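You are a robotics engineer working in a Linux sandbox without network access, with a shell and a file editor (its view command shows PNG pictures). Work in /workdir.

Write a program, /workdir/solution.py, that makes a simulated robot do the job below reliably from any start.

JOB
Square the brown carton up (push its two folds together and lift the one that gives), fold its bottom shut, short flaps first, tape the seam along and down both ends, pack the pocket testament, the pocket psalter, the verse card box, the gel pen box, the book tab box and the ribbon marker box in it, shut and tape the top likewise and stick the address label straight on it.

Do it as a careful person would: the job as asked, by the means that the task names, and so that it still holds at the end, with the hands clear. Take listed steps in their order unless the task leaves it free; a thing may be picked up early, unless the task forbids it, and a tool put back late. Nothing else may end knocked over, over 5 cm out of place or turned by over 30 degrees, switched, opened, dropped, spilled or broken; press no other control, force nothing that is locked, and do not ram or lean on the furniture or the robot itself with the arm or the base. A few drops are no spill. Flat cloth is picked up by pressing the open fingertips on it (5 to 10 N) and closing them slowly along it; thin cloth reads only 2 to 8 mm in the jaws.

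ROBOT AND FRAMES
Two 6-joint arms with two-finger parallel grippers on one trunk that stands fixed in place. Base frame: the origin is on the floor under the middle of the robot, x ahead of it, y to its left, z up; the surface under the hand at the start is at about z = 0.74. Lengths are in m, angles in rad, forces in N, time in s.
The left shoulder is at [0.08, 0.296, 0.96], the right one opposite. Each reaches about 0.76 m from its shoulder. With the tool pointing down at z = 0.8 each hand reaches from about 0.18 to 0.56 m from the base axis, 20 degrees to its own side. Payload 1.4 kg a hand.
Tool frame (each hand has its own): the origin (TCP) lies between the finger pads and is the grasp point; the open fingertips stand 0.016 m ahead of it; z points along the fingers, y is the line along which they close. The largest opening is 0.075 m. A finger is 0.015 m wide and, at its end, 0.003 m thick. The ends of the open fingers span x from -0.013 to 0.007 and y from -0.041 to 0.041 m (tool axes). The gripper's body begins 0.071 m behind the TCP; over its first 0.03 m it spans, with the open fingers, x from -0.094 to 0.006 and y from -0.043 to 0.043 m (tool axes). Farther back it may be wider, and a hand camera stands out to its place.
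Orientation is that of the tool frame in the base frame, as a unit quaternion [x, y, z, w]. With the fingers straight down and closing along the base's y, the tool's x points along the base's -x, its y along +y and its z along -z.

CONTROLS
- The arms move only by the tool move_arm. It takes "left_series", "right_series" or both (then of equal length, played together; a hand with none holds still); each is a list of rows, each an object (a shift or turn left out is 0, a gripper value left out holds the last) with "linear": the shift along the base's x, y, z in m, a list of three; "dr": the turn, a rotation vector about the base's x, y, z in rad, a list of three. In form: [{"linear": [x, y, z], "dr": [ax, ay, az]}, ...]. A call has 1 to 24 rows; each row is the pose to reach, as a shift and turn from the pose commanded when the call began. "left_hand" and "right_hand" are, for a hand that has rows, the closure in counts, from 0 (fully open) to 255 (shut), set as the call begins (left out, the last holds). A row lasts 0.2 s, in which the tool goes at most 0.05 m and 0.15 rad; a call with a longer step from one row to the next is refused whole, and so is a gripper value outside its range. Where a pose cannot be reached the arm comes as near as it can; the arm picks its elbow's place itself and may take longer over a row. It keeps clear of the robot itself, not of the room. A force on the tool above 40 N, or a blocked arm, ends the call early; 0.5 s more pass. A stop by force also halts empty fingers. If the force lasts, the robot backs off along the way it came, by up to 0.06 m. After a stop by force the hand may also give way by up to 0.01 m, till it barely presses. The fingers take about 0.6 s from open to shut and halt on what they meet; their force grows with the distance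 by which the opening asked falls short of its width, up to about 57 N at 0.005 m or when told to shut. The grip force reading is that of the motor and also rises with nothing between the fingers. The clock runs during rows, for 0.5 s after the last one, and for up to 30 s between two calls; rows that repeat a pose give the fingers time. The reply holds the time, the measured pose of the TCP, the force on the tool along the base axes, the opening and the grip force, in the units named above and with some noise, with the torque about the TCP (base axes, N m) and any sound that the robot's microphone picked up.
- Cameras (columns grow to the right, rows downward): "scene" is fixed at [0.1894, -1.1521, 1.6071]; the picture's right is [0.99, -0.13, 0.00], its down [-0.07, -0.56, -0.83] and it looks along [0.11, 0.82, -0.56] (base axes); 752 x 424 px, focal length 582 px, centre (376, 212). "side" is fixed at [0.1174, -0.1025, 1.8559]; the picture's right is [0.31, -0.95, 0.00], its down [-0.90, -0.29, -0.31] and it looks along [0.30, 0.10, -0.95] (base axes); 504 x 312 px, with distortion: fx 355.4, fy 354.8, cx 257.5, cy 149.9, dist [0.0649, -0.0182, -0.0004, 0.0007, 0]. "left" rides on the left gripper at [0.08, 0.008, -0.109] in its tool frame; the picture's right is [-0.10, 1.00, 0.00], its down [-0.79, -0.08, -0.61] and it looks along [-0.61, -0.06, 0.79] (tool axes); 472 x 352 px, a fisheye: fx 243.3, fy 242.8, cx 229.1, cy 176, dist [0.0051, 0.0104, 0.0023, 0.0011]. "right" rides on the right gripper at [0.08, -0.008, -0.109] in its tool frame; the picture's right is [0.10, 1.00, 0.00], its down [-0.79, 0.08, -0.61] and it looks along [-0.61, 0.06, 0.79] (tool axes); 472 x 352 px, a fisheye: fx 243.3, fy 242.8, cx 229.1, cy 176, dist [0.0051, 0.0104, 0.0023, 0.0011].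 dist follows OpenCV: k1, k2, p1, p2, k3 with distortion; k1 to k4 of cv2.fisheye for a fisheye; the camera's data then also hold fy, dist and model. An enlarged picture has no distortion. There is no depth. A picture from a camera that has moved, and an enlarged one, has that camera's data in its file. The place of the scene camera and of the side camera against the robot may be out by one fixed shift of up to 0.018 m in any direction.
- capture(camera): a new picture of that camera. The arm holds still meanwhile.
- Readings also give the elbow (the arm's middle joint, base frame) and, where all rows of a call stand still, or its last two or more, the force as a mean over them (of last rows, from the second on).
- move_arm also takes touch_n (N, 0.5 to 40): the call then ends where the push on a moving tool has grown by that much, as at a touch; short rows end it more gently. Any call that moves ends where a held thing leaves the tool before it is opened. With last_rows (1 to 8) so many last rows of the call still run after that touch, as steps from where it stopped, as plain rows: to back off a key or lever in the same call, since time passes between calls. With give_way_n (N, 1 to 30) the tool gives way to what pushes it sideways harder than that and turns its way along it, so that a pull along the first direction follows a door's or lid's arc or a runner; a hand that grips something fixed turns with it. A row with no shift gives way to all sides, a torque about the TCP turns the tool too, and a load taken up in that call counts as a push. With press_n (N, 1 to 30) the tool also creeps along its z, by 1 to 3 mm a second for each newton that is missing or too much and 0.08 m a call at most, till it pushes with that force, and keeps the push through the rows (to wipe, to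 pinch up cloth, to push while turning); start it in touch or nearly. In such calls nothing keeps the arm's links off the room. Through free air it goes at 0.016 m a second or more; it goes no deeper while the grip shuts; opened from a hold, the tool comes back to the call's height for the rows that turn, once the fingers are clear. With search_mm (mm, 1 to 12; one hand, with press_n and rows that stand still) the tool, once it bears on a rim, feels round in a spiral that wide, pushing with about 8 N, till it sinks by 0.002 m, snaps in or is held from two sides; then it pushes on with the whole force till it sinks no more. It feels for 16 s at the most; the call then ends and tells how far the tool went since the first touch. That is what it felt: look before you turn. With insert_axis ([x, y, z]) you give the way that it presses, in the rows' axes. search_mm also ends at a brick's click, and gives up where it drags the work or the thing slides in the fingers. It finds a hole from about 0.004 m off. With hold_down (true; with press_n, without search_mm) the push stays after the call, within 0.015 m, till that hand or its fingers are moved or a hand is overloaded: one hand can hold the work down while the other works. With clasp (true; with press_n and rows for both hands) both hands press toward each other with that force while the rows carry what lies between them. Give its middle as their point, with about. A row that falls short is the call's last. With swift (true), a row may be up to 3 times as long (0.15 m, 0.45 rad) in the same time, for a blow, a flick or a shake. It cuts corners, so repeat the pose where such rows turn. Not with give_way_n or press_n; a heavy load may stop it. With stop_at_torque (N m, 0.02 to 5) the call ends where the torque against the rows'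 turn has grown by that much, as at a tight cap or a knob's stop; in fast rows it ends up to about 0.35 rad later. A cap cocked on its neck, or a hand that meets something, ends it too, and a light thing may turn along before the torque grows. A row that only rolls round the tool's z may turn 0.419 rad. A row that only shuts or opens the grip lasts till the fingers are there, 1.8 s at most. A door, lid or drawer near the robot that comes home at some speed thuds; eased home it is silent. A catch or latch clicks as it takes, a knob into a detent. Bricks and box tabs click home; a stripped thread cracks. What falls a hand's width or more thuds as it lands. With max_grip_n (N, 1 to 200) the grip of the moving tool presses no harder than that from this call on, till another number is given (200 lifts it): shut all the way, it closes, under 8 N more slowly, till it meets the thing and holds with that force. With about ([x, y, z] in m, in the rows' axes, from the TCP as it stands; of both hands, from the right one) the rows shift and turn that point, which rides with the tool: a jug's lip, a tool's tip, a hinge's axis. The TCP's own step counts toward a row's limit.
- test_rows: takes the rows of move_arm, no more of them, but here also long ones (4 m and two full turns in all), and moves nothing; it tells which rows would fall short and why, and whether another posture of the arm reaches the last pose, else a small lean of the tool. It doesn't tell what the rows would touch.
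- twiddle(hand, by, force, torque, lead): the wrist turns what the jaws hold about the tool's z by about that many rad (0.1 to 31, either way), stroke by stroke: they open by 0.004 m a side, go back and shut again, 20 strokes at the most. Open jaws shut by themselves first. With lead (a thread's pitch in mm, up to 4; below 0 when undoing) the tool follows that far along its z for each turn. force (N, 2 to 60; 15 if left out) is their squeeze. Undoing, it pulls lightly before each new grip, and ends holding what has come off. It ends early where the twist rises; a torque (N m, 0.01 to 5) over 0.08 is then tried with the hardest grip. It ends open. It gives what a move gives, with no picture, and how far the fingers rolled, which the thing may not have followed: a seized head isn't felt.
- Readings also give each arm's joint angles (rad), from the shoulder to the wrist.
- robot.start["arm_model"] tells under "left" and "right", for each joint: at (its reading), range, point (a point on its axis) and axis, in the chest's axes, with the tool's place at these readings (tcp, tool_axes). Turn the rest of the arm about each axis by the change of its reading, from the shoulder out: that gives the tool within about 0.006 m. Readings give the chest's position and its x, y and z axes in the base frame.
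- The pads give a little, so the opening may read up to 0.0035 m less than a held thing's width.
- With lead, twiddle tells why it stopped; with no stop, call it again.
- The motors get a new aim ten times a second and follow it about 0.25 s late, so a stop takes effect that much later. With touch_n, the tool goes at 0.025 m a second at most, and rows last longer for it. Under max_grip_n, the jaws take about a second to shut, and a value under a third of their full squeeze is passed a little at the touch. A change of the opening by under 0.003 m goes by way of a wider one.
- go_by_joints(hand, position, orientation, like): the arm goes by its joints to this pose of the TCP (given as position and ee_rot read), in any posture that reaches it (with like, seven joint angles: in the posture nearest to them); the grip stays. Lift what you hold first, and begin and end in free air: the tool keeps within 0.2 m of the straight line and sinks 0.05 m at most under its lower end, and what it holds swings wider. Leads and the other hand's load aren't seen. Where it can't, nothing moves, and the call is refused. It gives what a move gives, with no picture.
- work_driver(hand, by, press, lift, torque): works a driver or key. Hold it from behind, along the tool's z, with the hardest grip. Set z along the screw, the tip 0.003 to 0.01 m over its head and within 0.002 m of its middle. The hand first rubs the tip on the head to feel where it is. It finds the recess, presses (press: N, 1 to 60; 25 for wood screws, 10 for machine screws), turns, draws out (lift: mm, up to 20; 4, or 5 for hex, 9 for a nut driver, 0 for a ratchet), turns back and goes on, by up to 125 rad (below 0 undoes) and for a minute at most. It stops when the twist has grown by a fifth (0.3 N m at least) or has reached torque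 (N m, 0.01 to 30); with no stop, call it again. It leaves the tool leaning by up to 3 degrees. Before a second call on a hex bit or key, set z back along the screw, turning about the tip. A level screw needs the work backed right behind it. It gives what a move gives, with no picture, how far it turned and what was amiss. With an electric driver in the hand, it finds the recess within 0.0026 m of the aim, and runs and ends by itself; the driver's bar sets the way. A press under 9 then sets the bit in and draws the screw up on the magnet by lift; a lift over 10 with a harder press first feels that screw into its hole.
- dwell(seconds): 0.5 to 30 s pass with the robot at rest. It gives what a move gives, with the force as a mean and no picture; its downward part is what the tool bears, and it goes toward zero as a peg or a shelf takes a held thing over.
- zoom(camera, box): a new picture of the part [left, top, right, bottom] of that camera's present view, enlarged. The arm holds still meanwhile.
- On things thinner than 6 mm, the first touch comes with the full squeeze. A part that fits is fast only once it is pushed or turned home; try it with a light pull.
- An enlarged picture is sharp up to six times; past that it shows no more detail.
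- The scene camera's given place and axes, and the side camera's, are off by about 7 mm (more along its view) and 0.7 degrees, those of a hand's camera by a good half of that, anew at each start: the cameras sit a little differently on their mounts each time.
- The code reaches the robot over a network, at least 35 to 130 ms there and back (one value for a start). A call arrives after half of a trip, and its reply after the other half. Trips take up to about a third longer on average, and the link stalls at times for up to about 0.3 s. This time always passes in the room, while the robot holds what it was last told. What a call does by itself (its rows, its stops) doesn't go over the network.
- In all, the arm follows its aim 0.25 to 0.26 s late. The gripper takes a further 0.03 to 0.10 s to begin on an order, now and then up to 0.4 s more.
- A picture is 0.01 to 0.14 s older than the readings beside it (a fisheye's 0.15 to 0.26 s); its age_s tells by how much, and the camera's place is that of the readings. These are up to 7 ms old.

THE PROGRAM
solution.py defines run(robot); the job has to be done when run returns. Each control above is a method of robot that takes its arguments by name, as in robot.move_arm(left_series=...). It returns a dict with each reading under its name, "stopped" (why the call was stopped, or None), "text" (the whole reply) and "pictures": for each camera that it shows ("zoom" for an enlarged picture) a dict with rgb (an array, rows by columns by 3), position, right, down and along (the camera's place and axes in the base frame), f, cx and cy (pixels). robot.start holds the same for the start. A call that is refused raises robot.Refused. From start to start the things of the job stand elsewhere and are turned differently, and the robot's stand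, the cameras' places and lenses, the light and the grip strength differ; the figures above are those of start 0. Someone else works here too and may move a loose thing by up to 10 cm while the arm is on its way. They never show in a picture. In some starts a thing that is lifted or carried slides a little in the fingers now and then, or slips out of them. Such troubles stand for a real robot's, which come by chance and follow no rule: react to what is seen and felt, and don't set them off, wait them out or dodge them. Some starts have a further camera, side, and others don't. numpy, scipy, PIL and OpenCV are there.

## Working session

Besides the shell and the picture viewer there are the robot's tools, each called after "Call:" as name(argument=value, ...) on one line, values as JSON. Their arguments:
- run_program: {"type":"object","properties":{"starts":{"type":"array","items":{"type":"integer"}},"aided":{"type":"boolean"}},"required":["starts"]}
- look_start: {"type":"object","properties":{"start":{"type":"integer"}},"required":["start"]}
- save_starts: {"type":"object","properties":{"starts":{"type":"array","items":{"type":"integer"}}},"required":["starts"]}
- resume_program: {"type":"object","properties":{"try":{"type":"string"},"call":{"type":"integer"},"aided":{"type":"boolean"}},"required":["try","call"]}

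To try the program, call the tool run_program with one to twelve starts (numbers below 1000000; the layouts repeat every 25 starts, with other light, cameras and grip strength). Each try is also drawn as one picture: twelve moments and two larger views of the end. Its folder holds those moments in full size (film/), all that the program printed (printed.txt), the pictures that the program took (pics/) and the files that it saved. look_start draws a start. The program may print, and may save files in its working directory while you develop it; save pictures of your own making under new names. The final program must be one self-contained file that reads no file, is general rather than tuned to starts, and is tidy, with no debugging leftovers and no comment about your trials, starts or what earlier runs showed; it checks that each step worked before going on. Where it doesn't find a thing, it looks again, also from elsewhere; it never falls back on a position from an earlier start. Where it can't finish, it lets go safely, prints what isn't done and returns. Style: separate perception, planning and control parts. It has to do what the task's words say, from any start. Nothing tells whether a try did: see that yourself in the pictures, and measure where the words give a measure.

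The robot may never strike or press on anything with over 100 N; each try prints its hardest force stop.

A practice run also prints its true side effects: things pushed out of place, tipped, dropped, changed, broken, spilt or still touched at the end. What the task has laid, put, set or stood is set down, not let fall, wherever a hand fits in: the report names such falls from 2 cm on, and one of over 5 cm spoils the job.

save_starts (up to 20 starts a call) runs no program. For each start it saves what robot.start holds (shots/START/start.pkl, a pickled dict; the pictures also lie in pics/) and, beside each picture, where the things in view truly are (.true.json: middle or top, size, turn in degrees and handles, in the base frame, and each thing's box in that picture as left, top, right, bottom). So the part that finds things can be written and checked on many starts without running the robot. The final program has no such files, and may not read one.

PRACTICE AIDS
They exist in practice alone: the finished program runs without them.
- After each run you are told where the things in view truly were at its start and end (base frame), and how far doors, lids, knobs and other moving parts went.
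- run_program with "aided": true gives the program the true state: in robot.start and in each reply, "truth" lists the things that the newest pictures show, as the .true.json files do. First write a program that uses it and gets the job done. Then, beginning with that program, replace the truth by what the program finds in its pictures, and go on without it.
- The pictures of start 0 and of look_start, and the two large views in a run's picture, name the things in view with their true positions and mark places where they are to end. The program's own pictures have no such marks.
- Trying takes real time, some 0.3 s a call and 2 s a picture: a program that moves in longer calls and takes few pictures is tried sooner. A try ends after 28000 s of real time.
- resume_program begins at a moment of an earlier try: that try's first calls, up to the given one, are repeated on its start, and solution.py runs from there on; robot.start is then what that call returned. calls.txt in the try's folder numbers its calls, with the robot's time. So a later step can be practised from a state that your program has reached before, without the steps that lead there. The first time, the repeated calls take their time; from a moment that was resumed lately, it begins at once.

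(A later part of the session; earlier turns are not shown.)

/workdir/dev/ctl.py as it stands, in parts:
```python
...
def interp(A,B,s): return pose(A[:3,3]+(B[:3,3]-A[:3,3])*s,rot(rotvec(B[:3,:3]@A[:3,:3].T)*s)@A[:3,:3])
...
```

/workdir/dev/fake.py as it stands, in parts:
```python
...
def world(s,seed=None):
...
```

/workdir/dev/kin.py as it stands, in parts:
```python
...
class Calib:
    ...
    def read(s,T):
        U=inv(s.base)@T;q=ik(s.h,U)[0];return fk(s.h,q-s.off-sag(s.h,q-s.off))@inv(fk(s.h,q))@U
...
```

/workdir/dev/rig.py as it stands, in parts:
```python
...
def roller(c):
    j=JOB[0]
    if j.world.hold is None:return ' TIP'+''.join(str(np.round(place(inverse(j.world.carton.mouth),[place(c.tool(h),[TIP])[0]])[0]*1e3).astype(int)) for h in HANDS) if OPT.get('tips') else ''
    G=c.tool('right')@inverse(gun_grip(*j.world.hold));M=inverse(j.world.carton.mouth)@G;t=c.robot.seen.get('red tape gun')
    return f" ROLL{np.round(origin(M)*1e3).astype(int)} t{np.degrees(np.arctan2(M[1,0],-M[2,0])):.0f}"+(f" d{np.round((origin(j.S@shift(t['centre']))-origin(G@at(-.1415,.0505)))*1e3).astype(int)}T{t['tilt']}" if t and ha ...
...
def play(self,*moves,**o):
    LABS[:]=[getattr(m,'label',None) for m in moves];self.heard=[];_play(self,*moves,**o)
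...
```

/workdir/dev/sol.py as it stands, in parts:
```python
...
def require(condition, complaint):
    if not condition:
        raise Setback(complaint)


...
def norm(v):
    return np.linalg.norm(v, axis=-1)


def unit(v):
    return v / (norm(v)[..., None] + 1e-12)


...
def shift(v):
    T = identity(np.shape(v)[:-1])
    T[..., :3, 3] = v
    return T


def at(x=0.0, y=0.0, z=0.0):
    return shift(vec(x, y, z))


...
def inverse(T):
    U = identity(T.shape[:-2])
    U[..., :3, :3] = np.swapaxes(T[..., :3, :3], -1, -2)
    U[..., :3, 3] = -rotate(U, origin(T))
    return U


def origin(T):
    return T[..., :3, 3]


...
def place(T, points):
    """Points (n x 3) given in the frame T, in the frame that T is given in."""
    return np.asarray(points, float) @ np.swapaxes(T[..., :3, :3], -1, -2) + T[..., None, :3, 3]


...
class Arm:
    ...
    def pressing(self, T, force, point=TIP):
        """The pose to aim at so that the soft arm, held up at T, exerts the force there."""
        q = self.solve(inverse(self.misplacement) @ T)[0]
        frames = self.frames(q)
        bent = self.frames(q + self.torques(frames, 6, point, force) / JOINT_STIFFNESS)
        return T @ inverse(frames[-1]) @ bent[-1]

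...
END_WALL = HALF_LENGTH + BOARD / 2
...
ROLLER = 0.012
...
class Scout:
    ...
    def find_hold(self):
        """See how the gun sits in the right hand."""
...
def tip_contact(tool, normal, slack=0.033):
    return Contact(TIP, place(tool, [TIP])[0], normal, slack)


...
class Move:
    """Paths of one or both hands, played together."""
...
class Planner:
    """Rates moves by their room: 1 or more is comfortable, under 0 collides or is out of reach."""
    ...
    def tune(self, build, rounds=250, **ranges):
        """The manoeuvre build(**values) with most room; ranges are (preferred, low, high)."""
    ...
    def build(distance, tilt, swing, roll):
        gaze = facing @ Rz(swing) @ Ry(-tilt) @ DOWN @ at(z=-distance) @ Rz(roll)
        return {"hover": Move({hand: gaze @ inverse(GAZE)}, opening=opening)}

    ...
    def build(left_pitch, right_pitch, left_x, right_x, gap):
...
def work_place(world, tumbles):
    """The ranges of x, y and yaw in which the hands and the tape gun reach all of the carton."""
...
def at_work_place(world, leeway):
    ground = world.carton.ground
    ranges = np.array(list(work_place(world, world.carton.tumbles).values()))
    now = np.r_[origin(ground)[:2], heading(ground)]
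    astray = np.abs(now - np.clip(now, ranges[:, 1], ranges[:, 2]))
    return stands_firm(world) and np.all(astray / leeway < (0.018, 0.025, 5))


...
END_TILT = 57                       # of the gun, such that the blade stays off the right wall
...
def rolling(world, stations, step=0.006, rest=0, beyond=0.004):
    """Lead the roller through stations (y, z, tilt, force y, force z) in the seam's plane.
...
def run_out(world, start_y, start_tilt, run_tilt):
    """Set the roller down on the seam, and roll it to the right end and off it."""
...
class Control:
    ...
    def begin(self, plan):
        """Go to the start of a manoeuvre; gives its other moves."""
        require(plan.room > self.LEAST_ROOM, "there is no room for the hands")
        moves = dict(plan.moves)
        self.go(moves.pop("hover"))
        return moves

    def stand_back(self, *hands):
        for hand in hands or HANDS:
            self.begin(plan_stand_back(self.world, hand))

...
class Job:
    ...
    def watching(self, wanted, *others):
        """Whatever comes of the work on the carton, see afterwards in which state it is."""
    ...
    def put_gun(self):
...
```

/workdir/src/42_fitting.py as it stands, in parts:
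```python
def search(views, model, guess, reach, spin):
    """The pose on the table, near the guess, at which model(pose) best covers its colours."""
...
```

```bash
cd /workdir; W=165 tools/lg 452 100 'step 14' 'zzz' | grep -v 'plan look\|plan stand\|plan show\|strip_end\.\(round\|near\|meet\|set\|off\|up\)\|take_gun' | sed 's/ t90$//; s/,.792\]/]/' | head -64
```

```text
== step 14 call 523 1115s cpu 83 tape the top
 *526 gun tilt 0/0 home 14,-3,1 true 0,-6,0 q .75 0s
 *529 stayed True q .77@4 0s
 #531 None r:e[0 0 -1] F[0 0 0] w=.022 | c[.502,-.03] y-89.0 t90 bt=53
 #534 None r:e[-7 -1 -21] F[-1 0 -1] w=.0216 ROLL[250 -307 -86] t-1 d[-2 3 2]T69 | c[.502,-.03] y-89.0 t90 bt=53 ft=52
 *542 hold 151 4 -15 true [3. -2. 1.] tilt 86/93 yaw 102/99.0 q .90@6 .78@3 .55 0s
 plan tack .98 .0s hold_y=.08 hold_lean=40 start_y=0 run_tilt=45 
 *546 stayed True q .72@3 0s
 #547 tack.hold l:e[11 -20 20] F[-2 5 27] ROLL[4 -273 30] t39 d[-3 2 -2]T89 | c[.502,-.03] y-89.0
 #549 tack.near r:e[-6 -5 -21] F[4 0 -1] ROLL[3 -2 61] t44 d[-5 3 -2]T89 | c[.502,-.03] y-89.0
 #550 tack.touch r:e[-1 0 -1] F[-3 0 -1] ROLL[4 -1 10] t45 d[-6 5 0]T89 R | c[.502,-.03] y-89.0
 #551 tack.press r:e[15 13 38] F[1 -1 10] ROLL[4 0 3] t45 d[-4 5 5]T90 | c[.502,-.03] y-89.0
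 #552 tack.roll 0 r:e[16 15 41] F[0 -2 11] ROLL[6 5 2] t46 d[-3 4 6]T89 | c[.502,-.03] y-89.0
 #553 tack.roll 1 r:e[9 17 31] F[2 1 9] ROLL[-2 -22 2] t47 d[-5 7 6]T90 R | c[.502,-.03] y-89.0
 #554 tack.roll 2 r:e[4 17 25] F[1 1 8] ROLL[-4 -54 3] t48 d[-6 7 5]T91 R | c[.502,-.03] y-89.0
 #555 tack.roll 3 r:e[1 17 19] F[-2 3 4] ROLL[-3 -90 3] t48 d[-5 7 5]T91 R | c[.502,-.03] y-89.0
 #556 tack.over r:e[1 -5 -10] F[-3 3 -5] ROLL[5 -139 6] t56 d[-4 4 -1]T88 R | c[.502,-.03] y-89.0
 #557 tack.hover l:e[3 0 -2] F[6 -2 1] ROLL[6 -139 6] t56 d[-4 4 -1]T88 | c[.502,-.03] y-89.0
 plan strip_end 1.19 .0s lean=55 roll=0 depth=.03 tilt=57 
 #564 strip_end.press r:e[19 -27 -14] F[2 -9 -2] l:e[4 4 -6] F[3 7 0] ROLL[-1 -123 -13] t57 d[-2 -3 -5]T89 | c[.502,-.034] y-9.0
 #565 strip_end.down r:e[21 -28 -10] F[0 -8 0] l:e[4 4 -5] F[1 7 0] ROLL[1 -122 -52] t56 d[-2 -2 -4]T87 RSR | c[.502,-.034] y-9.0
 #566 strip_end.cut r:e[9 -24 -10] F[1 -6 -5] l:e[4 3 -2] F[-2 5 -1] ROLL[11 -126 -46] t31 d[-2 -3 -4]T85 S | c[.502,-.033] y-9.0
 *576 carton 411,-20,0 t3 w87 90/90/90/90 true 0,2,0 t3 w88 90/90/92/90 q .90 .86 .90 .90 .90 .85 2s
 *583 hold 150 2 -16 true [3. -1. 1.] tilt 89/88 yaw 90/87.0 q .87@2 .75@4 .71 0s
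 plan strip .56 6.4s hold_y=.08 hold_yaw=-47.1 hold_lean=73 tilt=13 run_tilt=45 near:arms[2]=.56
 *588 stayed True q .67@3 0s
 #589 strip.hold l:e[36 -31 61] F[-6 7 18] ROLL[5 -273 29] t39 d[-3 0 -1]T88 | c[.501,-.033] y-91.0
 #591 strip.near r:e[-7 -6 -15] F[-3 -10 -7] ROLL[5 147 -43] t13 d[-6 2 0]T88 | c[.501,-.033] y-91.0
 #592 strip.meet r:e[-6 9 -9] F[2 9 -1] ROLL[4 112 -49] t11 d[-8 6 -1]T88 | c[.501,-.033] y-91.0
 #593 strip.set r:e[-3 33 -1] F[3 12 -3] ROLL[6 103 -48] t12 d[-8 10 1]T88 R | c[.502,-.035] y-91.0
 #594 strip.up r:e[-4 35 -2] F[0 8 -9] ROLL[5 102 -12] t13 d[-8 11 0]T89 R | c[.502,-.035] y-91.0
 #595 strip.crest r:e[-7 -7 -17] F[3 8 1] ROLL[5 91 20] t13 d[-7 6 -1]T88 | c[.502,-.036] y-91.0
 #596 strip.touch r:e[-2 1 -3] F[-3 -4 -4] ROLL[2 91 10] t13 d[-6 6 0]T89 R | c[.502,-.036] y-91.0
 #597 strip.press r:e[10 16 27] F[-4 0 12] ROLL[2 88 5] t12 d[-6 7 5]T89 | c[.502,-.036] y-91.0
 #598 strip.roll 0 r:e[9 24 18] F[0 3 -1] ROLL[-6 104 -7] t14 d[-7 8 3]T92 R | c[.502,-.036] y-91.0
 #599 strip.roll 1 r:e[-7 1 -9] F[3 5 -3] ROLL[-62 -48 -66] t12 d[0 6 -1]T97 S | c[.509,-.17] y-81.0
the right hand has missed its contact
 #601 None r:e[-7 1 -9] F[4 4 -2] w=.0221 ROLL[-63 -48 -66] t12 d[-1 6 -1]T97 | c[.509,-.17] y-81.0
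 *614 carton 424,-171,9 t3 w87 90/75/90/90 true 0,3,-1 t3 w88 90/90/91/90 q .39 .39 .87 .44 .32 .92 3s
tape the top: the tape does not hold the flaps
 #616 None r:e[-2 -7 -10] F[-1 1 -3] w=.0221 ROLL[-27 -118 30] t39 d[1 0 -1]T87 | c[.509,-.17] y-81.0
 *627 hold 148 1 -17 true [4. -1. 1.] tilt 88/87 yaw 95/93.0 q .81@3 .71@3 .56 0s
 plan tack 1.13 .0s hold_y=.08 hold_lean=40 start_y=0 run_tilt=45 
 *631 stayed True q .58@1 0s
 #632 tack.hold l:e[11 -17 28] F[-9 9 33] ROLL[5 -274 36] t29 d[-5 0 -1]T89 | c[.509,-.17] y-81.0
 #634 tack.near r:e[1 -6 -10] F[4 -4 -2] ROLL[4 -1 60] t45 d[-5 -1 0]T89 | c[.509,-.17] y-81.0
 #635 tack.touch r:e[-2 0 -2] F[-5 2 -3] ROLL[7 -4 10] t44 d[-6 0 1]T89 R | c[.509,-.17] y-81.0
 #636 tack.press r:e[-5 15 14] F[-2 -1 9] ROLL[11 -3 4] t44 d[-8 2 4]T89 | c[.509,-.171] y-81.0
 #637 tack.roll 0 r:e[-4 15 17] F[1 -2 11] ROLL[13 -1 4] t45 d[-7 2 5]T89 | c[.509,-.171] y-81.0
 #638 tack.roll 1 r:e[-8 20 13] F[-2 2 5] ROLL[8 -30 3] t46 d[-7 5 4]T91 R | c[.509,-.171] y-81.0
 #639 tack.roll 2 r:e[-9 22 13] F[-3 5 4] ROLL[9 -65 3] t46 d[-8 6 5]T91 R | c[.509,-.171] y-81.0
 #640 tack.roll 3 r:e[-9 25 15] F[-3 5 4] ROLL[10 -101 3] t46 d[-7 6 5]T90 R | c[.509,-.171] y-81.0
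 #641 tack.over r:e[3 -9 -14] F[-2 5 -3] ROLL[5 -140 6] t56 d[-5 1 -1]T90 R | c[.509,-.171] y-81.0
 #642 tack.hover l:e[1 1 -2] F[-4 4 -3] ROLL[5 -140 6] t56 d[-5 1 -1]T90 | c[.509,-.171] y-81.0
 plan strip_end -3.08 5.3s lean=5.7 roll=-30 depth=.0297 tilt=57.6 round:l.joint[0]=-3.00[-37 42 44 -55 18 -135] near:l.joint[0]=-3.08[-38 43 43 -55 17 -136]
there is no room for the hands
 #644 None r:e[3 -10 -14] F[-1 4 -4] w=.0221 ROLL[5 -140 6] t56 d[-5 1 -1]T90 | c[.509,-.171] y-81.0
 #650 None r:e[1 -8 -9] F[-5 11 -9] ROLL[6 -236 33] t42 d[-5 0 -2]T89 S | c[.509,-.171] y-81.0
 *655 carton 424,-172,9 t3 w87 90/90/90/90 true 0,2,-1 t3 w88 90/90/91/90 q .82 .82 .82 .83 .83 .82 2s
 *662 hold 149 3 -21 true [7. . 2.] tilt 89/89 yaw 101/97.0 q .65@3 .67@1 .61 0s
 plan strip .41 6.8s hold_y=.08 hold_yaw=-39.8 hold_lean=73 tilt=9.34 run_tilt=45 press:arms[0]=.41 roll 0:arms[0]=.41
 *666 stayed True q .58@1 0s
 #667 strip.hold l:e[22 -39 60] F[-4 5 21] ROLL[5 -272 30] t31 d[-7 1 -3]T88 | c[.509,-.171] y-81.0
 !669 the left forearm leant on something,up to 14 N
```

```bash
cd /workdir; grep -n '^ROLLER' src/*.py; cat > /tmp/s.py <<'E'
import re,glob
for f in sorted(glob.glob('runs/099_start*/log.txt')+glob.glob('runs/100_start*/log.txt')+glob.glob('runs/094_start*/log.txt')):
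    L=open(f).read().split('strip.hold')[1:];o=f[14:17]
    for s in L:
        g=lambda n:(lambda m:(np.array(m[1].split(),int),np.array(m[2].split(),int)) if m else (np.zeros(3,int),)*2)(re.search(r'strip\.%s r:e\[(.*?)\].*?ROLL\[(.*?)\]'%n,s))
        import numpy as np
        b=re.search(r'bare_parts.*? s\w*=([\d.]+)',s)
        o+=' | m%d c%d t%d(%d) p%d r%d,%d s%s'%(g('meet')[1][1],g('crest')[1][1],g('touch')[1][1],g('touch')[0][1],g('press')[1][1],*g('roll 0')[1][1:],b[1] if b else '')
    print(o[:175])
E
tools/py /tmp/s.py; sed -n '/^def taped_shares/,/^def /p' src/42_fitting.py
```

```text
src/30_things.py:111:ROLLER = 0.012
400 | m117 c95 t89(-2) p87 r89,1 s1 | m112 c92 t87(-1) p88 r89,2 s1
401
402 | m118 c96 t95(-1) p93 r95,7 s1 | m113 c92 t86(-3) p84 r86,4 s1
404 | m116 c94 t83(-4) p83 r86,2 s1 | m111 c91 t82(-3) p83 r85,0 s1
407 | m119 c96 t91(-2) p89 r90,5 s1 | m113 c92 t83(-3) p83 r85,1 s1
408 | m116 c93 t93(-1) p89 r92,6 s1 | m112 c91 t88(-3) p85 r88,6 s1
411 | m119 c93 t97(-1) p96 r97,10 s1
413 | m115 c95 t94(0) p92 r93,7 s1 | m109 c89 t87(-2) p86 r87,6 s1
415
416 | m118 c88 t75(-4) p73 r73,2 s1 | m116 c94 t85(-4) p83 r85,3 s1
418 | m121 c97 t91(-1) p90 r92,2 s1 | m116 c94 t84(-3) p84 r85,0 s1
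421 | m116 c94 t92(-1) p88 r89,7 s1 | m111 c91 t85(-2) p82 r86,4 s1
426 | m119 c96 t95(-1) p93 r94,7 s1 | m114 c93 t85(-3) p84 r85,3 s1
428 | m117 c95 t89(-3) p87 r88,3 s1 | m113 c93 t84(-4) p83 r86,3 s1
430 | m116 c94 t94(-1) p91 r93,8 s1 | m111 c90 t84(-3) p81 r84,4 s1
431 | m116 c93 t88(-1) p83 r84,6 s1 | m113 c92 t85(-3) p82 r84,3 s1
434 | m119 c96 t95(-2) p93 r94,7 s1 | m113 c94 t89(-3) p87 r89,4 s1
436 | m118 c95 t101(1) p97 r98,10 s1 | m114 c92 t87(-3) p86 r88,2 s1
439 | m116 c92 t85(-3) p84 r86,3 s1 | m110 c88 t100(3) p103 r103,-34 s0.643 | m110 c90 t82(-4) p82 r86,2 s1
440 | m123 c97 t97(0) p94 r95,7 s1 | m117 c95 t95(0) p92 r94,7 s1
442 | m115 c93 t91(0) p89 r91,7 s1 | m109 c90 t89(-1) p86 r88,8 s1
444 | m116 c94 t93(-1) p91 r92,8 s1 | m111 c91 t89(-2) p86 r89,6 s1
447 | m110 c0 t0(0) p0 r0,0 s
449 | m117 c94 t89(-2) p87 r89,6 s1 | m112 c92 t83(-4) p82 r85,3 s1
452 | m117 c93 t92(-1) p89 r89,5 s1 | m112 c91 t91(1) p88 r104,-7 s | m113 c94 t94(-1) p92 r94,7 s1
455 | m117 c94 t93(-1) p90 r92,8 s1 | m112 c91 t87(-2) p85 r89,4 s1
457 | m115 c93 t96(-1) p92 r93,12 s1 | m109 c90 t87(-1) p86 r87,3 s1
460 | m117 c94 t91(-2) p87 r89,5 s1 | m113 c92 t86(-3) p85 r88,3 s1
461 | m119 c96 t90(-2) p89 r91,4 s1 | m115 c94 t86(-2) p86 r88,1 s1
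462 | m114 c93 t89(-1) p86 r88,7 s1 | m110 c90 t82(-3) p81 r84,3 s1
466 | m138 c125 t95(-2) p73 r0,0 s0.286
468 | m113 c91 t86(-2) p85 r86,4 s1 | m110 c91 t83(-3) p82 r84,3 s1
470 | m111 c89 t75(-6) p78 r81,-2 s1 | m106 c89 t81(-4) p81 r85,2 s1
472 | m116 c94 t91(-1) p87 r91,5 s1 | m109 c92 t103(5) p102 r102,-41 s0.643 | m114 c92 t91(-2) p89 r93,6 s1
473 | m116 c94 t93(-1) p93 r94,8 s1 | m111 c92 t85(-3) p84 r87,4 s1
474 | m117 c95 t90(-2) p87 r89,5 s1 | m113 c93 t85(-3) p84 r87,3 s1
def taped_shares(views, carton):
    """For each part of the strip in view, the share of its length at which tape is seen.

    The glossy tape has no fixed colour, but at both its edges it differs from the card.
    """
    u, mouth, shares = np.linspace(0, 1, 14), carton.mouth, {}
    parts = {"left end": (vec(0, END_WALL, -0.008 - 0.035 * u), vec(y=1)),
             "seam": (vec(0, (2 * u - 1) * (END_WALL - 0.009), 0), vec(z=1)),
             "right end": (vec(0, -END_WALL, -0.008 - 0.035 * u), vec(y=-1))}
    for name, (line, normal) in parts.items():
        points, taped = place(mouth, line[:, None] + vec(np.linspace(-0.05, 0.05, 51))), []
        for view in views:
            if unit(origin(view.pose) - points.mean((0, 1))) @ rotate(mouth, normal) > 0.4:
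                tone = np.log(cv2.blur(sample(view.rgb, view.project(points)), (3, 1)) + 4)
                tone = np.concatenate([np.diff(tone), 0.3 * tone[..., :1]], -1)
                edge = norm(tone[:, 7:] - tone[:, :-7]) > 0.06
                taped.append((edge[:, 24:] & edge[:, :-24]).any(1))
        if taped:
            shares[name] = np.any(taped, 0).mean()
    return shares


def flat_solids(ground):
```

```bash
cd /workdir; for a in "094_start416 1" "100_start470 1" "100_start472 2" "094_start404 1"; do set -- $a; echo $1; grep -h 'strip\.\(up\|crest\|touch\|press\|roll 0\|roll 1\)' runs/$1/log.txt | awk -v k=$2 '/strip.up/{n++} n==k' | sed 's/ *|.*//; s/  */ /g' | cut -c1-110; done; grep -h 'strip\.\(up\|crest\|touch\|press\|roll [0-3]\)' runs/{094,099,100}_start*/log.txt | sed 's/ *|.*//' | awk '$NF ~ /^[RS]+$/ {print $2,$3~/^[0-3]$/?$3:"",$NF}' | sort | uniq -c | grep S
```

```text
094_start416
 #324 strip.up r:e[ 1 34 3] F[ 0 5 -6] ROLL[12 96 -7] t13 d[-3 8 5]T92 R
 #325 strip.crest r:e[ -5 -6 -15] F[3 8 2] ROLL[ 6 88 20] t13 d[1 3 5]T93 R
 #326 strip.touch r:e[-5 -4 -7] F[3 5 5] ROLL[-3 75 5] t11 d[0 4 6]T94
 #327 strip.press r:e[10 9 25] F[-2 2 15] ROLL[ 6 73 2] t11 d[-3 5 9]T95
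 #328 strip.roll 0 r:e[12 8 27] F[-3 0 14] ROLL[11 73 2] t11 d[-6 5 9]T96
 #329 strip.roll 1 r:e[19 26 34] F[1 3 9] ROLL[ 7 29 -1] t25 d[-5 5 10]T97 RR
100_start470
 #248 strip.up r:e[-2 32 5] F[-3 0 -8] ROLL[12 97 -4] t13 d[-16 12 11]T87 R
 #249 strip.crest r:e[ -5 -6 -16] F[3 7 2] ROLL[ 4 89 21] t13 d[-14 8 8]T88
 #250 strip.touch r:e[-5 -6 -9] F[-1 2 -2] ROLL[-5 75 3] t11 d[-14 9 9]T89
 #251 strip.press r:e[10 10 26] F[-2 -3 8] ROLL[ 7 78 -2] t11 d[-13 9 14]T88 R
 #252 strip.roll 0 r:e[12 11 29] F[-2 0 14] ROLL[12 81 -2] t12 d[-12 9 14]T87
 #253 strip.roll 1 r:e[18 25 38] F[-1 3 10] ROLL[ 4 29 -5] t25 d[-8 9 16]T89 RRR
100_start472
 #619 strip.up r:e[ 1 35 0] F[ 4 11 -5] ROLL[ 9 101 -10] t11 d[-11 15 -11]T91 SRR
 #620 strip.crest r:e[ -7 -6 -15] F[4 6 1] ROLL[ 6 92 23] t11 d[-10 9 -12]T91
 #621 strip.touch r:e[-2 5 -4] F[-4 -1 -5] ROLL[ 0 103 10] t12 d[-11 11 -9]T92
 #622 strip.press r:e[ 4 21 6] F[ 1 6 -2] ROLL[-25 102 -15] t11 d[-12 13 -9]T96
 #623 strip.roll 0 r:e[ 4 21 5] F[ 4 10 0] ROLL[-27 102 -41] t11 d[-11 12 -10]T97
094_start404
 #252 strip.up r:e[-5 32 5] F[-2 1 -5] ROLL[ 13 105 -3] t13 d[-10 9 6]T88 RR
 #253 strip.crest r:e[ -5 -6 -15] F[2 7 2] ROLL[ 3 94 22] t13 d[-11 5 3]T90
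 #254 strip.touch r:e[-2 -4 -5] F[1 5 4] ROLL[ 2 83 8] t11 d[-10 5 5]T90 R
 #255 strip.press r:e[ 8 13 26] F[-3 0 13] ROLL[ 7 83 2] t11 d[-8 5 9]T90 R
 #256 strip.roll 0 r:e[10 13 30] F[-1 2 14] ROLL[12 86 2] t12 d[-7 6 10]T89
 #257 strip.roll 1 r:e[16 28 40] F[ 0 2 10] ROLL[ 7 35 0] t25 d[-5 5 12]T90 RR
      1 strip.roll 1 S
      2 strip.up  SRR
```

```bash
cd /workdir; grep -n -B2 -A3 '^Contact' src/*.py; grep -n 'Contact(' src/*.py | cut -c1-170; W=170 tools/lg 455 100 'step 7' 'step 8' | grep -v 'plan look\|plan stand' | sed 's/ | c\[.*//' | head -24; echo; W=170 tools/lg 460 100 'step 7' 'step 10' | grep -v 'plan look\|plan stand\|plan pick' | sed 's/ | c\[.*//' | head -40; grep -h 'find_carton' runs/100_start472/log.txt | tail -6 | cut -c1-60
```

```text
src/50_planning.py-5-# A point of the tool that bears on a surface, the spot where it is expected, the surface's normal,
src/50_planning.py-6-# and how far along that the surface may be from the spot.
src/50_planning.py:7:Contact = namedtuple("Contact", "point spot normal slack", defaults=(0.033,))
src/50_planning.py-8-
src/50_planning.py-9-
src/50_planning.py-10-def tip_contact(tool, normal, slack=0.033):
src/50_planning.py:11:    return Contact(TIP, place(tool, [TIP])[0], normal, slack)
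src/54_plan_tape.py:93:    feel = {"right": Contact(origin(inverse(grip)), origin(gun[-1]), unit(force[-1]))} if force[-1].any() else {}
== step 7 call 339 786s cpu 68 pack the goods
 plan pick -.08 .2s pitch=30 roll=4 lower:l.free[0]=-.08(cam/stand)
 *342 item 304,237,19 true 1,2,-1 q .98 0s
 plan pick -.10 .2s pitch=30 roll=4 lower:l.free[0]=-.10(cam/stand)
 plan drag 1.44 .0s pitch=9.42 yaw=51.5 roll=-7.53 
 #344 drag.hook l:e[0 2 16] F[0 -1 5]
pack the goods: stopped in row 7 (left hand): the force on the tool passed its limit at 67 N (the readings are from after the stop); the commanded pose is now the measure
 *352 item 304,237,19 true 0,1,-1 q .98 0s
 plan pick -.10 .2s pitch=30 roll=4 lower:l.free[0]=-.10(cam/stand)
 plan drag 1.81 .0s pitch=30 yaw=-2.09 roll=-49.8 
 #355 drag.hook l:e[-4 1 2] F[-1 0 4]
 #356 drag.draw l:e[-4 1 2] F[-5 0 2]
 #357 drag.free l:e[0 0 -1] F[1 0 -3]
 *360 item 348,238,21 true 1,2,0 q .97 0s
 plan pick 1.75 .0s pitch=35 roll=0 
 plan pick 1.75 .0s pitch=35 roll=0 
 *363 sights True true 0,-1,0 q .47 0s
 plan pick 1.75 .0s pitch=35 roll=0 
 #365 pick.lower l:e[0 0 -1] F[-1 -1 3]
 #366 None l:e[0 0 0] F[0 0 0] w=.0558
 plan stow .66 1.9s y=-.0597 lean=12.7 entry_x=-.00635 entry_y=.00308 entry_lean=3.85 free:l.work[0]=.66(finger/carton)
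 #370 stow.enter l:e[0 2 0] F[2 -2 0]
 #371 stow.land l:e[-1 1 2] F[1 -1 2]
 #372 None l:e[1 0 2] F[-6 5 2] w=.0628

== step 7 call 341 764s cpu 58 pack the goods
 *344 item 550,252,-89 true 0,-3,0 q .88 0s
 *347 sights True true 4,8,-1 q .66 0s
 #349 pick.lower l:e[-1 1 1] F[-11 -1 2]
 #350 None l:e[0 0 1] F[-7 -1 2] w=.0433
 plan stow .95 .3s y=-.0312 lean=14.3 entry_x=.0118 entry_y=.00214 entry_lean=4.83 
 #353 stow.enter l:e[-3 1 0] F[0 1 2]
 #354 stow.land l:e[-2 1 0] F[-3 4 3]
 #355 None l:e[-1 1 1] F[-2 1 2] w=.0515
 #356 stow.free l:e[0 1 2] F[-6 6 -4]
 *358 packed True 2,-49,28 true -31,-14,27 q 0s
 *364 carton 425,-29,3 t3 w87 0/0/0/0 true -2,-1,-1 t3 w88 1/-0/1/-0 q .81 0s
== step 8 call 364 808s cpu 60 pack the goods
 *367 item 262,298,-10 true 4,1,0 q .82 0s
 plan drag 1.73 .0s pitch=22.5 yaw=11.8 roll=-110 
 #370 drag.hook l:e[-4 1 4] F[1 -1 7]
 #371 drag.draw l:e[-5 0 3] F[-3 0 4]
 #372 drag.free l:e[0 0 -2] F[1 0 -3]
 *375 item 353,295,-10 true 1,1,0 q 1.00 0s
 *378 sights True true 0,0,0 q .48 0s
 #380 pick.lower l:e[-1 0 0] F[0 0 3]
 #381 None l:e[0 0 1] F[0 -1 -1] w=.0536
 plan stow .97 .6s y=-.0597 lean=13.7 entry_x=-.00867 entry_y=.00407 entry_lean=-2.04 
 #385 stow.enter l:e[0 1 1] F[3 -3 1]
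 #386 stow.land l:e[1 2 1] F[0 1 2]
 #387 None l:e[1 1 1] F[-6 5 2] w=.0607
 #388 stow.free l:e[0 0 -2] F[0 -1 -2]
 *390 packed True -28,-44,-1 true 1,16,-1 q 0s
 *396 carton 425,-28,3 t3 w86 0/-0/1/-3 true -1,-1,-1 t3 w88 1/-0/1/-0 q .75 1s
== step 9 call 396 867s cpu 64 pack the goods
 *399 item 650,304,21 true -1,-2,-1 q .90 0s
 *402 sights True true 0,-5,0 q .48 0s
 #404 pick.lower l:e[-1 0 1] F[-8 0 3]
 #405 None l:e[0 1 1] F[0 0 0] w=.0352
 plan stow .92 1.9s y=-.0537 lean=11.2 entry_x=.0141 entry_y=0 entry_lean=3.39 
 #408 stow.enter l:e[-1 0 1] F[0 0 2]
 #409 stow.land l:e[-1 -1 3] F[2 -2 3]
 #410 None l:e[-1 -1 2] F[0 -2 1] w=.043
 #411 stow.free l:e[2 0 1] F[-8 6 -4]
 *413 packed True 33,-56,0 true -1,2,-1 q 0s
  *601 find_carton 455,-66,-2 t3 w87 90/90/90/90 true 1,2,1 
  *638 find_carton 455,-65,-2 t3 w88 90/90/90/90 true 2,4,1 
  *662 find_carton 454,-70,-1 t3 w88 90/92/85/82 true 1,-1,1
  *727 find_carton 454,-67,-3 t3 w87 90/90/90/90 true 2,3,1 
  *751 find_carton 453,-71,-2 t3 w88 90/90/90/90 true 1,-1,1
  *797 find_carton 453,-71,-2 t3 w88 90/90/90/90 true 1,-2,2
```

```bash
cd /workdir; tools/ed <<'E'
sub('45','ground @ berth, 0.04, 30)]','ground @ berth, 0.012, 6)]')
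sub('50','''# and how far along that the surface may be from the spot.
Contact = namedtuple("Contact", "point spot normal slack", defaults=(0.033,))''','''# and how far along that the surface may be from the spot, and from where it was last felt.
Contact = namedtuple("Contact", "point spot normal slack jolt", defaults=(0.033, 0.033))''')
sub('60','''                    require(abs(off @ contact.normal) < contact.slack, f"the {hand} hand has missed its contact")
                    trim[hand] = trim[hand] + (off - trim[hand]) @ contact.normal * contact.normal
''','''                    change = (off - trim[hand]) @ contact.normal
                    require(abs(off @ contact.normal) < contact.slack and abs(change) < contact.jolt,
                            f"the {hand} hand has missed its contact")
                    trim[hand] = trim[hand] + change * contact.normal
''')
sub('54','def rolling(world, stations, step=0.006, rest=0, beyond=0.004):','def rolling(world, stations, step=0.006, rest=0, beyond=0.004, jolt=0.033):')
sub('54','''    feel = {"right": Contact(origin(inverse(grip)), origin(gun[-1]), unit(force[-1]))} if force[-1].any() else {}
''','''    contact = Contact(origin(inverse(grip)), origin(gun[-1]), unit(force[-1]), jolt=jolt)
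''')
sub('54','''ignore=("packed",), feel=feel)''','''ignore=("packed",), feel={"right": contact} if force[-1].any() else {})''')
sub('54','''[(y[leg], ROLLER, tilt[leg], 0, -SEAM_PUSH)])''','''[(y[leg], ROLLER, tilt[leg], 0, -SEAM_PUSH)],
                                       jolt=0.02 if leg else 0.007)''')
sub('54','''                                         (END_WALL - 0.01, ROLLER + 0.008, tilt, 0, 0)]),
                **run_out(world, END_WALL - 0.01, tilt, run_tilt)}''','''                                         (END_WALL - 0.018, ROLLER + 0.008, tilt, 0, 0)]),
                **run_out(world, END_WALL - 0.018, tilt, run_tilt)}''')
cut('56','''    def build(pitch, yaw, roll):
        def fingers(pull''','def plan_stow','''    def build(pitch, yaw, roll):
        def fingers(pull, z):
            spot = shift(pull * unit(way)) @ side @ at(0.019, 0, z)
            return {"left": spot @ Rz(yaw) @ Ry(-pitch) @ DOWN @ Rz(roll) @ FROM_TIP}

        length, hook = norm(way) + 0.013, fingers(0, 0.006)
        low = tip_contact(hook["left"], vec(z=1), 0.012)
        return {"hover": Move(fingers(0, 0.06), opening={"left": 0.022 * max(cos(2 * (yaw - roll)), 0)}),
                "hook": Move(hook, 0.01, 1, **work),
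                "check": Move(hook, feel={"left": low}, **work),
                "draw": Move(fingers(length, 0.006), 0.01, 1, **work),
                "free": Move(fingers(length - 0.005, 0.06), 0.015, **work)}

    return Planner(world).tune(build, 400, pitch=(30, 15, 66), yaw=(0, -60, 60), roll=(0, -110, 110))


''')
sub('56','''                "hook": Move(hook, 0.01, 1, **work),
                "check": Move(hook, feel={"left": low}, **work),
''','''                "hook": Move(hook, 0.01, 1, feel={"left": low}, **work),
''')
sub('56','''    ground, arm = world.items[name], world.arms["left"]
    way =''','''    ground = world.items[name]
    way =''')
E
grep -A3 '^def unit' src/10*.py; grep -h -A3 'plan drag' runs/{094,099,100}_start*/log.txt | grep 'plan drag\|drag.hook\|drag.draw' | sed 's/ *|.*//; s/  */ /g; s/ [0-9.]*s / /; s/#[0-9]* drag.//; s/ [a-z]*:l.*//' | tr -d '\n' | sed 's/ plan drag/\n/g' | cut -c1-130 | awk 'NR%1==0' | sort -t= -k2 -n | head -50
```

```text
def unit(v):
    return v / (norm(v)[..., None] + 1e-12)



 1.28 pitch=0 yaw=-1.61 roll=110  hook l:e[ 0 -1 0] F[0 0 2] draw l:e[ 0 -1 -1] F[-5 0 2]
 1.44 pitch=9.42 yaw=51.5 roll=-7.53  hook l:e[ 0 2 16] F[ 0 -1 5]
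 0.98 pitch=14.8 yaw=42.7 roll=-18.6  hook l:e[0 2 1] F[-2 -1 2] draw l:e[-2 1 -1] F[-1 -1 1]
 1.37 pitch=20.6 yaw=-32 roll=-107  hook l:e[0 1 1] F[0 1 2] draw l:e[ 1 -3 0] F[-4 -2 1]
 0.97 pitch=21.7 yaw=51 roll=-43  hook l:e[0 1 0] F[ 0 -1 2] draw l:e[0 1 0] F[-4 2 2]
 1.73 pitch=22.5 yaw=11.8 roll=-110  hook l:e[-4 1 4] F[ 1 -1 7] draw l:e[-5 0 3] F[-3 0 4]
 1.10 pitch=23.7 yaw=-30 roll=17  hook l:e[-3 -1 2] F[0 0 4] draw l:e[-4 0 1] F[-3 0 2]
 1.81 pitch=25.7 yaw=8.73 roll=110  hook l:e[-4 1 3] F[-1 -1 6] draw l:e[-6 1 3] F[-5 0 3]
 1.86 pitch=25.7 yaw=8.73 roll=110  hook l:e[-2 0 3] F[-2 0 3] draw l:e[-3 1 2] F[-4 -2 3]
 2.10 pitch=25.7 yaw=8.73 roll=110  hook l:e[-3 -1 2] F[-2 0 4] draw l:e[-3 2 1] F[-4 -1 1]
 2.01 pitch=26.9 yaw=47.9 roll=4.58  hook l:e[ 0 -1 2] F[-6 2 3] draw l:e[ 0 -3 0] F[8 0 0]
 1.00 pitch=30 yaw=0 roll=0  hook l:e[4 0 4] F[-12 1 2] draw l:e[ 9 -1 4] F[ 7 -2 0]
 1.25 pitch=30 yaw=60 roll=110  hook l:e[-1 0 0] F[0 0 2] draw l:e[-3 1 0] F[-3 0 2]
 1.32 pitch=30 yaw=0 roll=0  hook l:e[6 0 8] F[2 0 4] draw l:e[14 -2 7] F[10 -2 0]
 1.81 pitch=30 yaw=-2.09 roll=-49.8  hook l:e[-4 1 2] F[-1 0 4] draw l:e[-4 1 2] F[-5 0 2]
 1.86 pitch=30 yaw=0 roll=0  hook l:e[ 3 -3 3] F[ 0 -1 5] draw l:e[ 0 -1 1] F[-4 -1 3]
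 1.96 pitch=30 yaw=0 roll=0  hook l:e[-1 1 1] F[0 0 4] draw l:e[-2 0 1] F[-4 -2 2]
 2.00 pitch=30 yaw=60 roll=110  hook l:e[-1 -1 1] F[-4 0 2] draw l:e[-1 1 1] F[-3 -1 2]
 1.01 pitch=30.1 yaw=1.73 roll=49.9  hook l:e[ 5 -1 8] F[ 4 -1 4] draw l:e[ 9 -1 6] F[10 -1 0]
 1.26 pitch=31 yaw=1.14 roll=37.6  hook l:e[10 0 9] F[-9 0 6] draw l:e[15 0 9] F[7 0 1]
 1.57 pitch=31 yaw=19.3 roll=-63.5  hook l:e[-3 -1 2] F[ 3 -1 1] draw l:e[-6 -1 2] F[-5 0 3]
 1.65 pitch=31 yaw=19.3 roll=-63.5  hook l:e[17 -5 25] F[0 0 2] draw l:e[17 -6 24] F[-4 1 2]
 1.65 pitch=31 yaw=19.3 roll=-63.5  hook l:e[18 -4 24] F[-1 -1 1] draw l:e[18 -6 23] F[-4 1 1]
 1.65 pitch=31 yaw=19.3 roll=-63.5  hook l:e[18 -6 25] F[-1 0 2] draw l:e[19 -6 24] F[ 1 -2 -1]
 1.02 pitch=31.1 yaw=17 roll=12.2  hook l:e[ 5 -1 6] F[-3 -1 4] draw l:e[ 7 -1 3] F[10 3 -1]
 1.02 pitch=31.2 yaw=-6.57 roll=0  hook l:e[4 0 4] F[-12 -2 2] draw l:e[17 1 11] F[7 1 5]
 1.57 pitch=33.8 yaw=2.75 roll=-22.9  hook l:e[11 0 9] F[-12 -1 5] draw l:e[17 -2 10] F[ 6 -1 4]
 0.98 pitch=38.7 yaw=11.6 roll=-15.1  hook l:e[-11 -1 8] F[ 0 -1 14] draw l:e[-12 1 8] F[-5 2 6]
 1.76 pitch=38.8 yaw=30.8 roll=110  hook l:e[-3 -1 2] F[ 2 1 -1] draw l:e[-5 0 3] F[-4 0 5]
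 0.95 pitch=39 yaw=-17.7 roll=59.6  hook l:e[ 2 -1 6] F[-10 -1 4] draw l:e[ 9 -4 6] F[7 0 0]
 0.97 pitch=40.4 yaw=-32.4 roll=-84.5  hook l:e[-2 -1 2] F[-1 -1 3] draw l:e[1 0 1] F[-4 -4 1]
 1.77 pitch=40.8 yaw=35.8 roll=10.7  hook l:e[-1 0 3] F[-11 -1 3] draw l:e[ 2 -4 2] F[-8 -2 3]
 1.02 pitch=41.3 yaw=33.8 roll=34.7  hook l:e[ 5 -1 6] F[-12 3 3] draw l:e[ 9 -4 6] F[ 7 -3 1]
 2.05 pitch=41.7 yaw=-50.6 roll=80.7  hook l:e[-2 0 3] F[ 2 -1 3] draw l:e[-3 2 3] F[-4 0 4]
 0.12 pitch=41.9 yaw=-5.18 roll=110 hook l:e[27 4 34] F[1 0 1] draw l:e[29 5 32] F[-6 -1 2]
 0.75 pitch=48.4 yaw=-5 roll=-46 hook l:e[19 -5 25] F[-3 0 4] draw l:e[16 -6 27] F[-6 1 3]
 0.86 pitch=49.5 yaw=56.6 roll=-0.546 hook l:e[-2 -5 9] F[-3 2 10] draw l:e[ -2 -10 10] F[-13 0 6]
 0.27 pitch=49.6 yaw=5.26 roll=-110 hook l:e[28 5 33] F[-3 -1 2] draw l:e[29 4 31] F[ 6 -1 -4]
 0.59 pitch=49.8 yaw=-29.3 roll=110 hook l:e[-7 1 12] F[3 0 7] draw l:e[-10 1 14] F[-4 1 6]
 0.33 pitch=49.9 yaw=5.26 roll=-110 hook l:e[11 0 18] F[-2 -1 3] draw l:e[11 0 18] F[-4 0 3]
 0.95 pitch=50.5 yaw=43.7 roll=-71.6  hook l:e[ 7 0 10] F[-14 2 5] draw l:e[11 -2 11] F[ 3 -1 0]
 1.15 pitch=51.1 yaw=38.5 roll=-53.6  hook l:e[ 3 -1 8] F[-12 1 4] draw l:e[10 -1 12] F[ 6 -1 0]
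 1.02 pitch=51.6 yaw=-13.6 roll=-33.1  hook l:e[ 9 -3 14] F[-7 2 6] draw l:e[15 -5 18] F[ 6 -3 2]
 0.73 pitch=52.5 yaw=-15.8 roll=-75.4 hook l:e[-7 0 8] F[-1 -1 6] draw l:e[-8 0 9] F[-3 0 5]
 0.98 pitch=53.6 yaw=21.8 roll=30  hook l:e[ 9 -2 14] F[-6 0 6] draw l:e[16 -1 16] F[ 6 -2 1]
 0.80 pitch=54.5 yaw=-40.7 roll=32.9 hook l:e[ 9 2 14] F[12 1 2] draw l:e[15 0 18] F[6 0 1]
 1.17 pitch=56.5 yaw=24.2 roll=-68.3  hook l:e[ 4 -2 10] F[-7 -1 4] draw l:e[ 7 -3 12] F[ 5 0 -1]
 1.89 pitch=58 yaw=5.99 roll=57.4  hook l:e[ 6 -1 14] F[-11 2 6] draw l:e[2 0 1] F[-2 -1 -2]
 1.06 pitch=60 yaw=16.1 roll=-81.5  hook l:e[ 4 -2 10] F[-9 0 7] draw l:e[ 9 -1 14] F[ 6 -1 -1]
```

```bash
cd /workdir; tools/ed <<'E'
cut('56','''    def build(pitch, yaw, roll):
        def fingers(pull''','def plan_stow','''    def build(pitch, yaw, roll):
        gap = np.interp(pitch, [15, 45], [0.02, 0.014])

        def fingers(pull, z, force):
            spot = shift(pull * unit(way)) @ side @ at(gap, 0, z)
            return {"left": arm.pressing(spot @ Rz(yaw) @ Ry(-pitch) @ DOWN @ Rz(roll) @ FROM_TIP, vec(z=-force))}

        length = norm(way) + gap - 0.006
        return {"hover": Move(fingers(0, 0.06, 0), opening={"left": 0.022 * max(cos(2 * (yaw - roll)), 0)}),
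                "hook": Move(fingers(0, 0.008, 1), 0.01, 1, **work),
                "draw": Move(fingers(length, 0.008, 1.5), 0.01, 1, **work),
                "free": Move(fingers(length - 0.005, 0.06, 0), 0.015, **work)}

    return Planner(world).tune(build, 400, pitch=(30, 15, 66), yaw=(0, -60, 60), roll=(0, -110, 110))


''')
sub('56','''    ground = world.items[name]
    way =''','''    ground, arm = world.items[name], world.arms["left"]
    way =''')
sub('70','''        if self.setbacks % 2 == 0 and world.hold is not None:
            self.put_gun()      # for a fresh grip
''','''        if world.hold is not None and (self.setbacks % 2 == 0 or not at_work_place(world, 2)):
            self.put_gun()      # for a fresh grip, and to have both hands for the carton
''')
E
grep -A16 '^def sliding_gaps' src/*.py | cut -d- -f2-; grep -A12 '^def gaps' src/*.py | cut -d- -f2-; W=150 tools/lg 452 100 '#669\|!669' 'zzz' | grep -v 'plan look\|plan stand\|plan show\|strip' | sed 's/ | c\[.*//' | head -30
```

```text
src/50_planning.py:def sliding_gaps(world, name, solids, start, goal):
    """The clearance of a thing, given by its solids in its own frame, on its way over the table."""
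    others = [s for key, group in world.obstacles().items() if key not in (name, "table") for s in group]
    balls, radii = filling_balls(solids)
    return gaps(place(blend(start, goal, np.linspace(0, 1, 12)), balls), radii, others).min(1)


class Planner:
    """Rates moves by their room: 1 or more is comfortable, under 0 collides or is out of reach."""

    JOINT_ROOM, FREE_ROOM, WORK_ROOM, ARM_ROOM, SELF_ROOM = 0.1, 0.02, 0.008, 0.05, 0.02
    random = np.random.default_rng(0)       # shared, so that a second try gets another plan

    def __init__(self, world):
        self.world = world
        self.obstacles = world.obstacles()
        self.loads = {hand: filling_balls(world.load.get(hand, ())) for hand in HANDS}
src/50_planning.py:def gaps(centres, radii, solids):
    """The clearance between balls (... x n x 3) and the nearest solid."""
    nearest = np.full(centres.shape[:-1], 1.0)
    for solid in solids:
        local = np.abs((centres - origin(solid.pose)) @ solid.pose[:3, :3])
        if solid.form == "drum":
            local = vec(np.hypot(local[..., 0], local[..., 1]), 0, local[..., 2])
        beyond = local - solid.half
        nearest = np.minimum(nearest, norm(np.maximum(beyond, 0)) + np.minimum(beyond.max(-1), 0))
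    return nearest - radii


def ball_gaps(a, a_radii, b, b_radii):
 !669 the left forearm leant on something,up to 14 N
 !670 the left forearm leant on something,up to 13 N
there is no room for the hands
 #683 None r:e[3 -9 -14] F[-2 3 -4] w=.0221 ROLL[5 -145 7] t56 d[-8 2 -4]T89
 #689 None r:e[1 -8 -8] F[-6 11 -9] ROLL[7 -270 33] t34 d[-7 2 -3]T88 S
 *694 carton 425,-173,9 t3 w87 90/90/90/90 true 0,2,-1 t3 w88 90/90/91/90 q .83 .83 .83 .84 .84 .84 2s
 *694 bare_parts set() q l=1 s=1 0s
 *701 hold 149 -0 -19 true [5. 2. .] tilt 90/89 yaw 99/97.0 q .76@3 .89@2 .52 0s
 plan put_gun -.58 2.2s pitch=5.63 rear=66 slide=-.0114 lag=1.01 swivel:r.free[19]=-.58(finger/packed)
 #704 put_gun.land r:e[-2 -1 -5] F[0 0 1] ROLL[190 -177 -90] t-4 d[-8 4 0]T66
 #705 None r:e[-2 -1 -5] F[2 1 -1] w=.0216 ROLL[190 -178 -89] t-4 d[-7 5 0]T66
 #706 put_gun.swivel r:e[68 2 92] F[-2 0 4] ROLL[-84 -138 -216] t3 d[131 6 69]T25
tape the top: stopped in row 18 (right hand): the force on the tool passed its limit at 46 N (the readings are from after the stop); the commanded pos
 #708 None r:e[0 0 1] F[-1 -1 0] w=.0218 ROLL[-84 -138 -215] t3 d[131 6 68]T25
 ?719 hold 149 -0 -19 true [-105. 60. -76.] tilt 88/43 yaw 101/9.0 q .32@13 .44@18 .16 0s
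 plan put_gun -.58 2.0s pitch=5.59 rear=64.5 slide=-.01 lag=1 swivel:r.free[19]=-.58(finger/packed)
 #721 put_gun.land r:e[-11 0 -31] F[0 -1 0] ROLL[159 -171 -127] t-3 d[55 6 113]T4
 #722 None r:e[-5 1 -18] F[0 0 -5] w=.0231 ROLL[177 -172 -108] t-3 d[11 7 10]T60
 #723 put_gun.swivel r:e[56 2 91] F[2 0 9] ROLL[-98 -137 -215] t3 d[137 7 70]T25
tape the top: stopped in row 18 (right hand): the force on the tool passed its limit at 57 N (the readings are from after the stop); the commanded pos
 #725 None r:e[0 0 1] F[4 0 6] w=.0217 ROLL[-97 -137 -215] t3 d[136 6 69]T25
FAIL gave up
 ?736 hold 149 -0 -19 true [-103. 40. -57.] tilt 88/47 yaw 101/22.0 q .30@15 .30@16 .03 0s
 plan put_gun -.59 2.0s pitch=5.44 rear=67.1 slide=-.00292 lag=1.14 swivel:r.free[19]=-.59(finger/packed)
 #738 put_gun.land r:e[-12 -1 -29] F[-1 1 -1] ROLL[166 -172 -124] t-2 d[45 6 36]T44
 #739 None r:e[-6 -1 -17] F[2 -1 -2] w=.0223 ROLL[183 -176 -108] t-3 d[15 7 11]T63
 #741 put_gun.swivel r:e[45 1 93] F[2 0 4] ROLL[-143 -130 -198] t5 d[160 6 62]T25
put the tape gun back: stopped in row 8 (right hand): the force on the tool passed its limit at 48 N (the readings are from after the stop); the comma
 #743 None r:e[0 -1 1] F[-1 0 2] w=.0219 ROLL[-143 -131 -198] t5 d[159 7 62]T25
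 ?754 hold 149 -0 -19 true [-97. 26. -40.] tilt 88/53 yaw 101/31.0 q .35@13 .36@20 .02 0s
```

```bash
cd /workdir; tools/ed <<'E'
sub('54','''def run_out(world,''','''def plan_nudge(world, way):
    """Push the carton that far to the left with the gun's roller."""
    wall = -END_WALL - ROLLER

    def build(z, tilt):
        push = rolling(world, [(wall - 0.02, z, tilt, 0, 0), (wall + way, z, tilt, 2, 0),
                               (wall + way - 0.025, z, tilt, 0, 0), (wall + way - 0.03, 0.03, tilt, 0, 0)])
        return {"hover": Move(rolling(world, [(wall - 0.025, 0.03, tilt, 0, 0)]).paths),
                "push": replace(push, ignore=("carton", "packed"))}

    return Planner(world).tune(build, z=(-0.04, -0.05, -0.025), tilt=(END_TILT, 45, 70))


def run_out(world,''')
sub('70','''    def put_gun(self):
        world, control = self.world, self.control
''','''    def nudge(self):
        """With the gun in hand, bring the carton back if it has been dragged toward the gun's place."""
        world = self.world
        way = work_place(world, world.carton.tumbles)["y"][0] - origin(world.carton.ground)[1]
        if way > 0.05:
            self.control.stand_back("left")
            with self.watching(replace(world.carton, ground=world.carton.ground @ at(y=way))):
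                self.control.play(*self.control.begin(plan_nudge(world, way)).values())

    def put_gun(self):
        world, control = self.world, self.control
''')
sub('70','''        with suppress(Setback):
            self.scout.find_hold()
            control.stand_back("left")''','''        with suppress(Setback):
            self.nudge()
            self.scout.find_hold()
            control.stand_back("left")''')
sub('70','''        self.scout.find_hold()
        control.stand_back("right")''','''        self.nudge()
        self.scout.find_hold()
        control.stand_back("right")''')
E
tools/build; sed -n '/^def run/,$p' dev/rig.py | cut -c1-240
```

```text
def run(robot,src=None,step=0,upto=99,tries=None,**opt):
    OPT.update(opt);R=Proxy(robot);sys.stdout=open('log.txt','w',buffering=1)
    job=JOB[0]=Dev(R)
    if tries:Dev.TRIES=tries
    if src:
        n,truth,job.scout.cameras,st=pickle.load(open(glob.glob(f'/workdir/runs/{src}/snap{step:02d}.pkl')[0],'rb'))
        R.n+=n;R.truth={**truth,**R.truth} if R.truth else {};job.world.__dict__.update(st.pop('world').__dict__);job.__dict__.update(st);job.k=0
    else: job.scene_data=robot.start['pictures']['scene'];Scout.__init__(job.scout,job.control)
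    S=job.steps()
    for i in range(step,len(S)+1):
        pickle.dump((R.n,R.truth,job.scout.cameras,{k:v for k,v in job.__dict__.items() if k not in('control','scout','views')}),open(f'snap{i:02d}.pkl','wb'))
        print(f"== step {i} call {R.n} {job.control.reply['time']:.0f}s cpu {time.process_time():.0f}",S[i][0] if i<len(S) else 'end')
        if i>upto or i==len(S):
            if OPT.get('end'):job.shot('end',cam=OPT['end'])
            break
        try:
            if not job.attempt(*S[i]):print('FAIL gave up');job.give_up();break
        except Exception: print('FAIL',[f'{f.name}:{f.lineno}' for f in traceback.extract_tb(sys.exc_info()[2])][1:],repr(sys.exc_info()[1]));break
    return job
```

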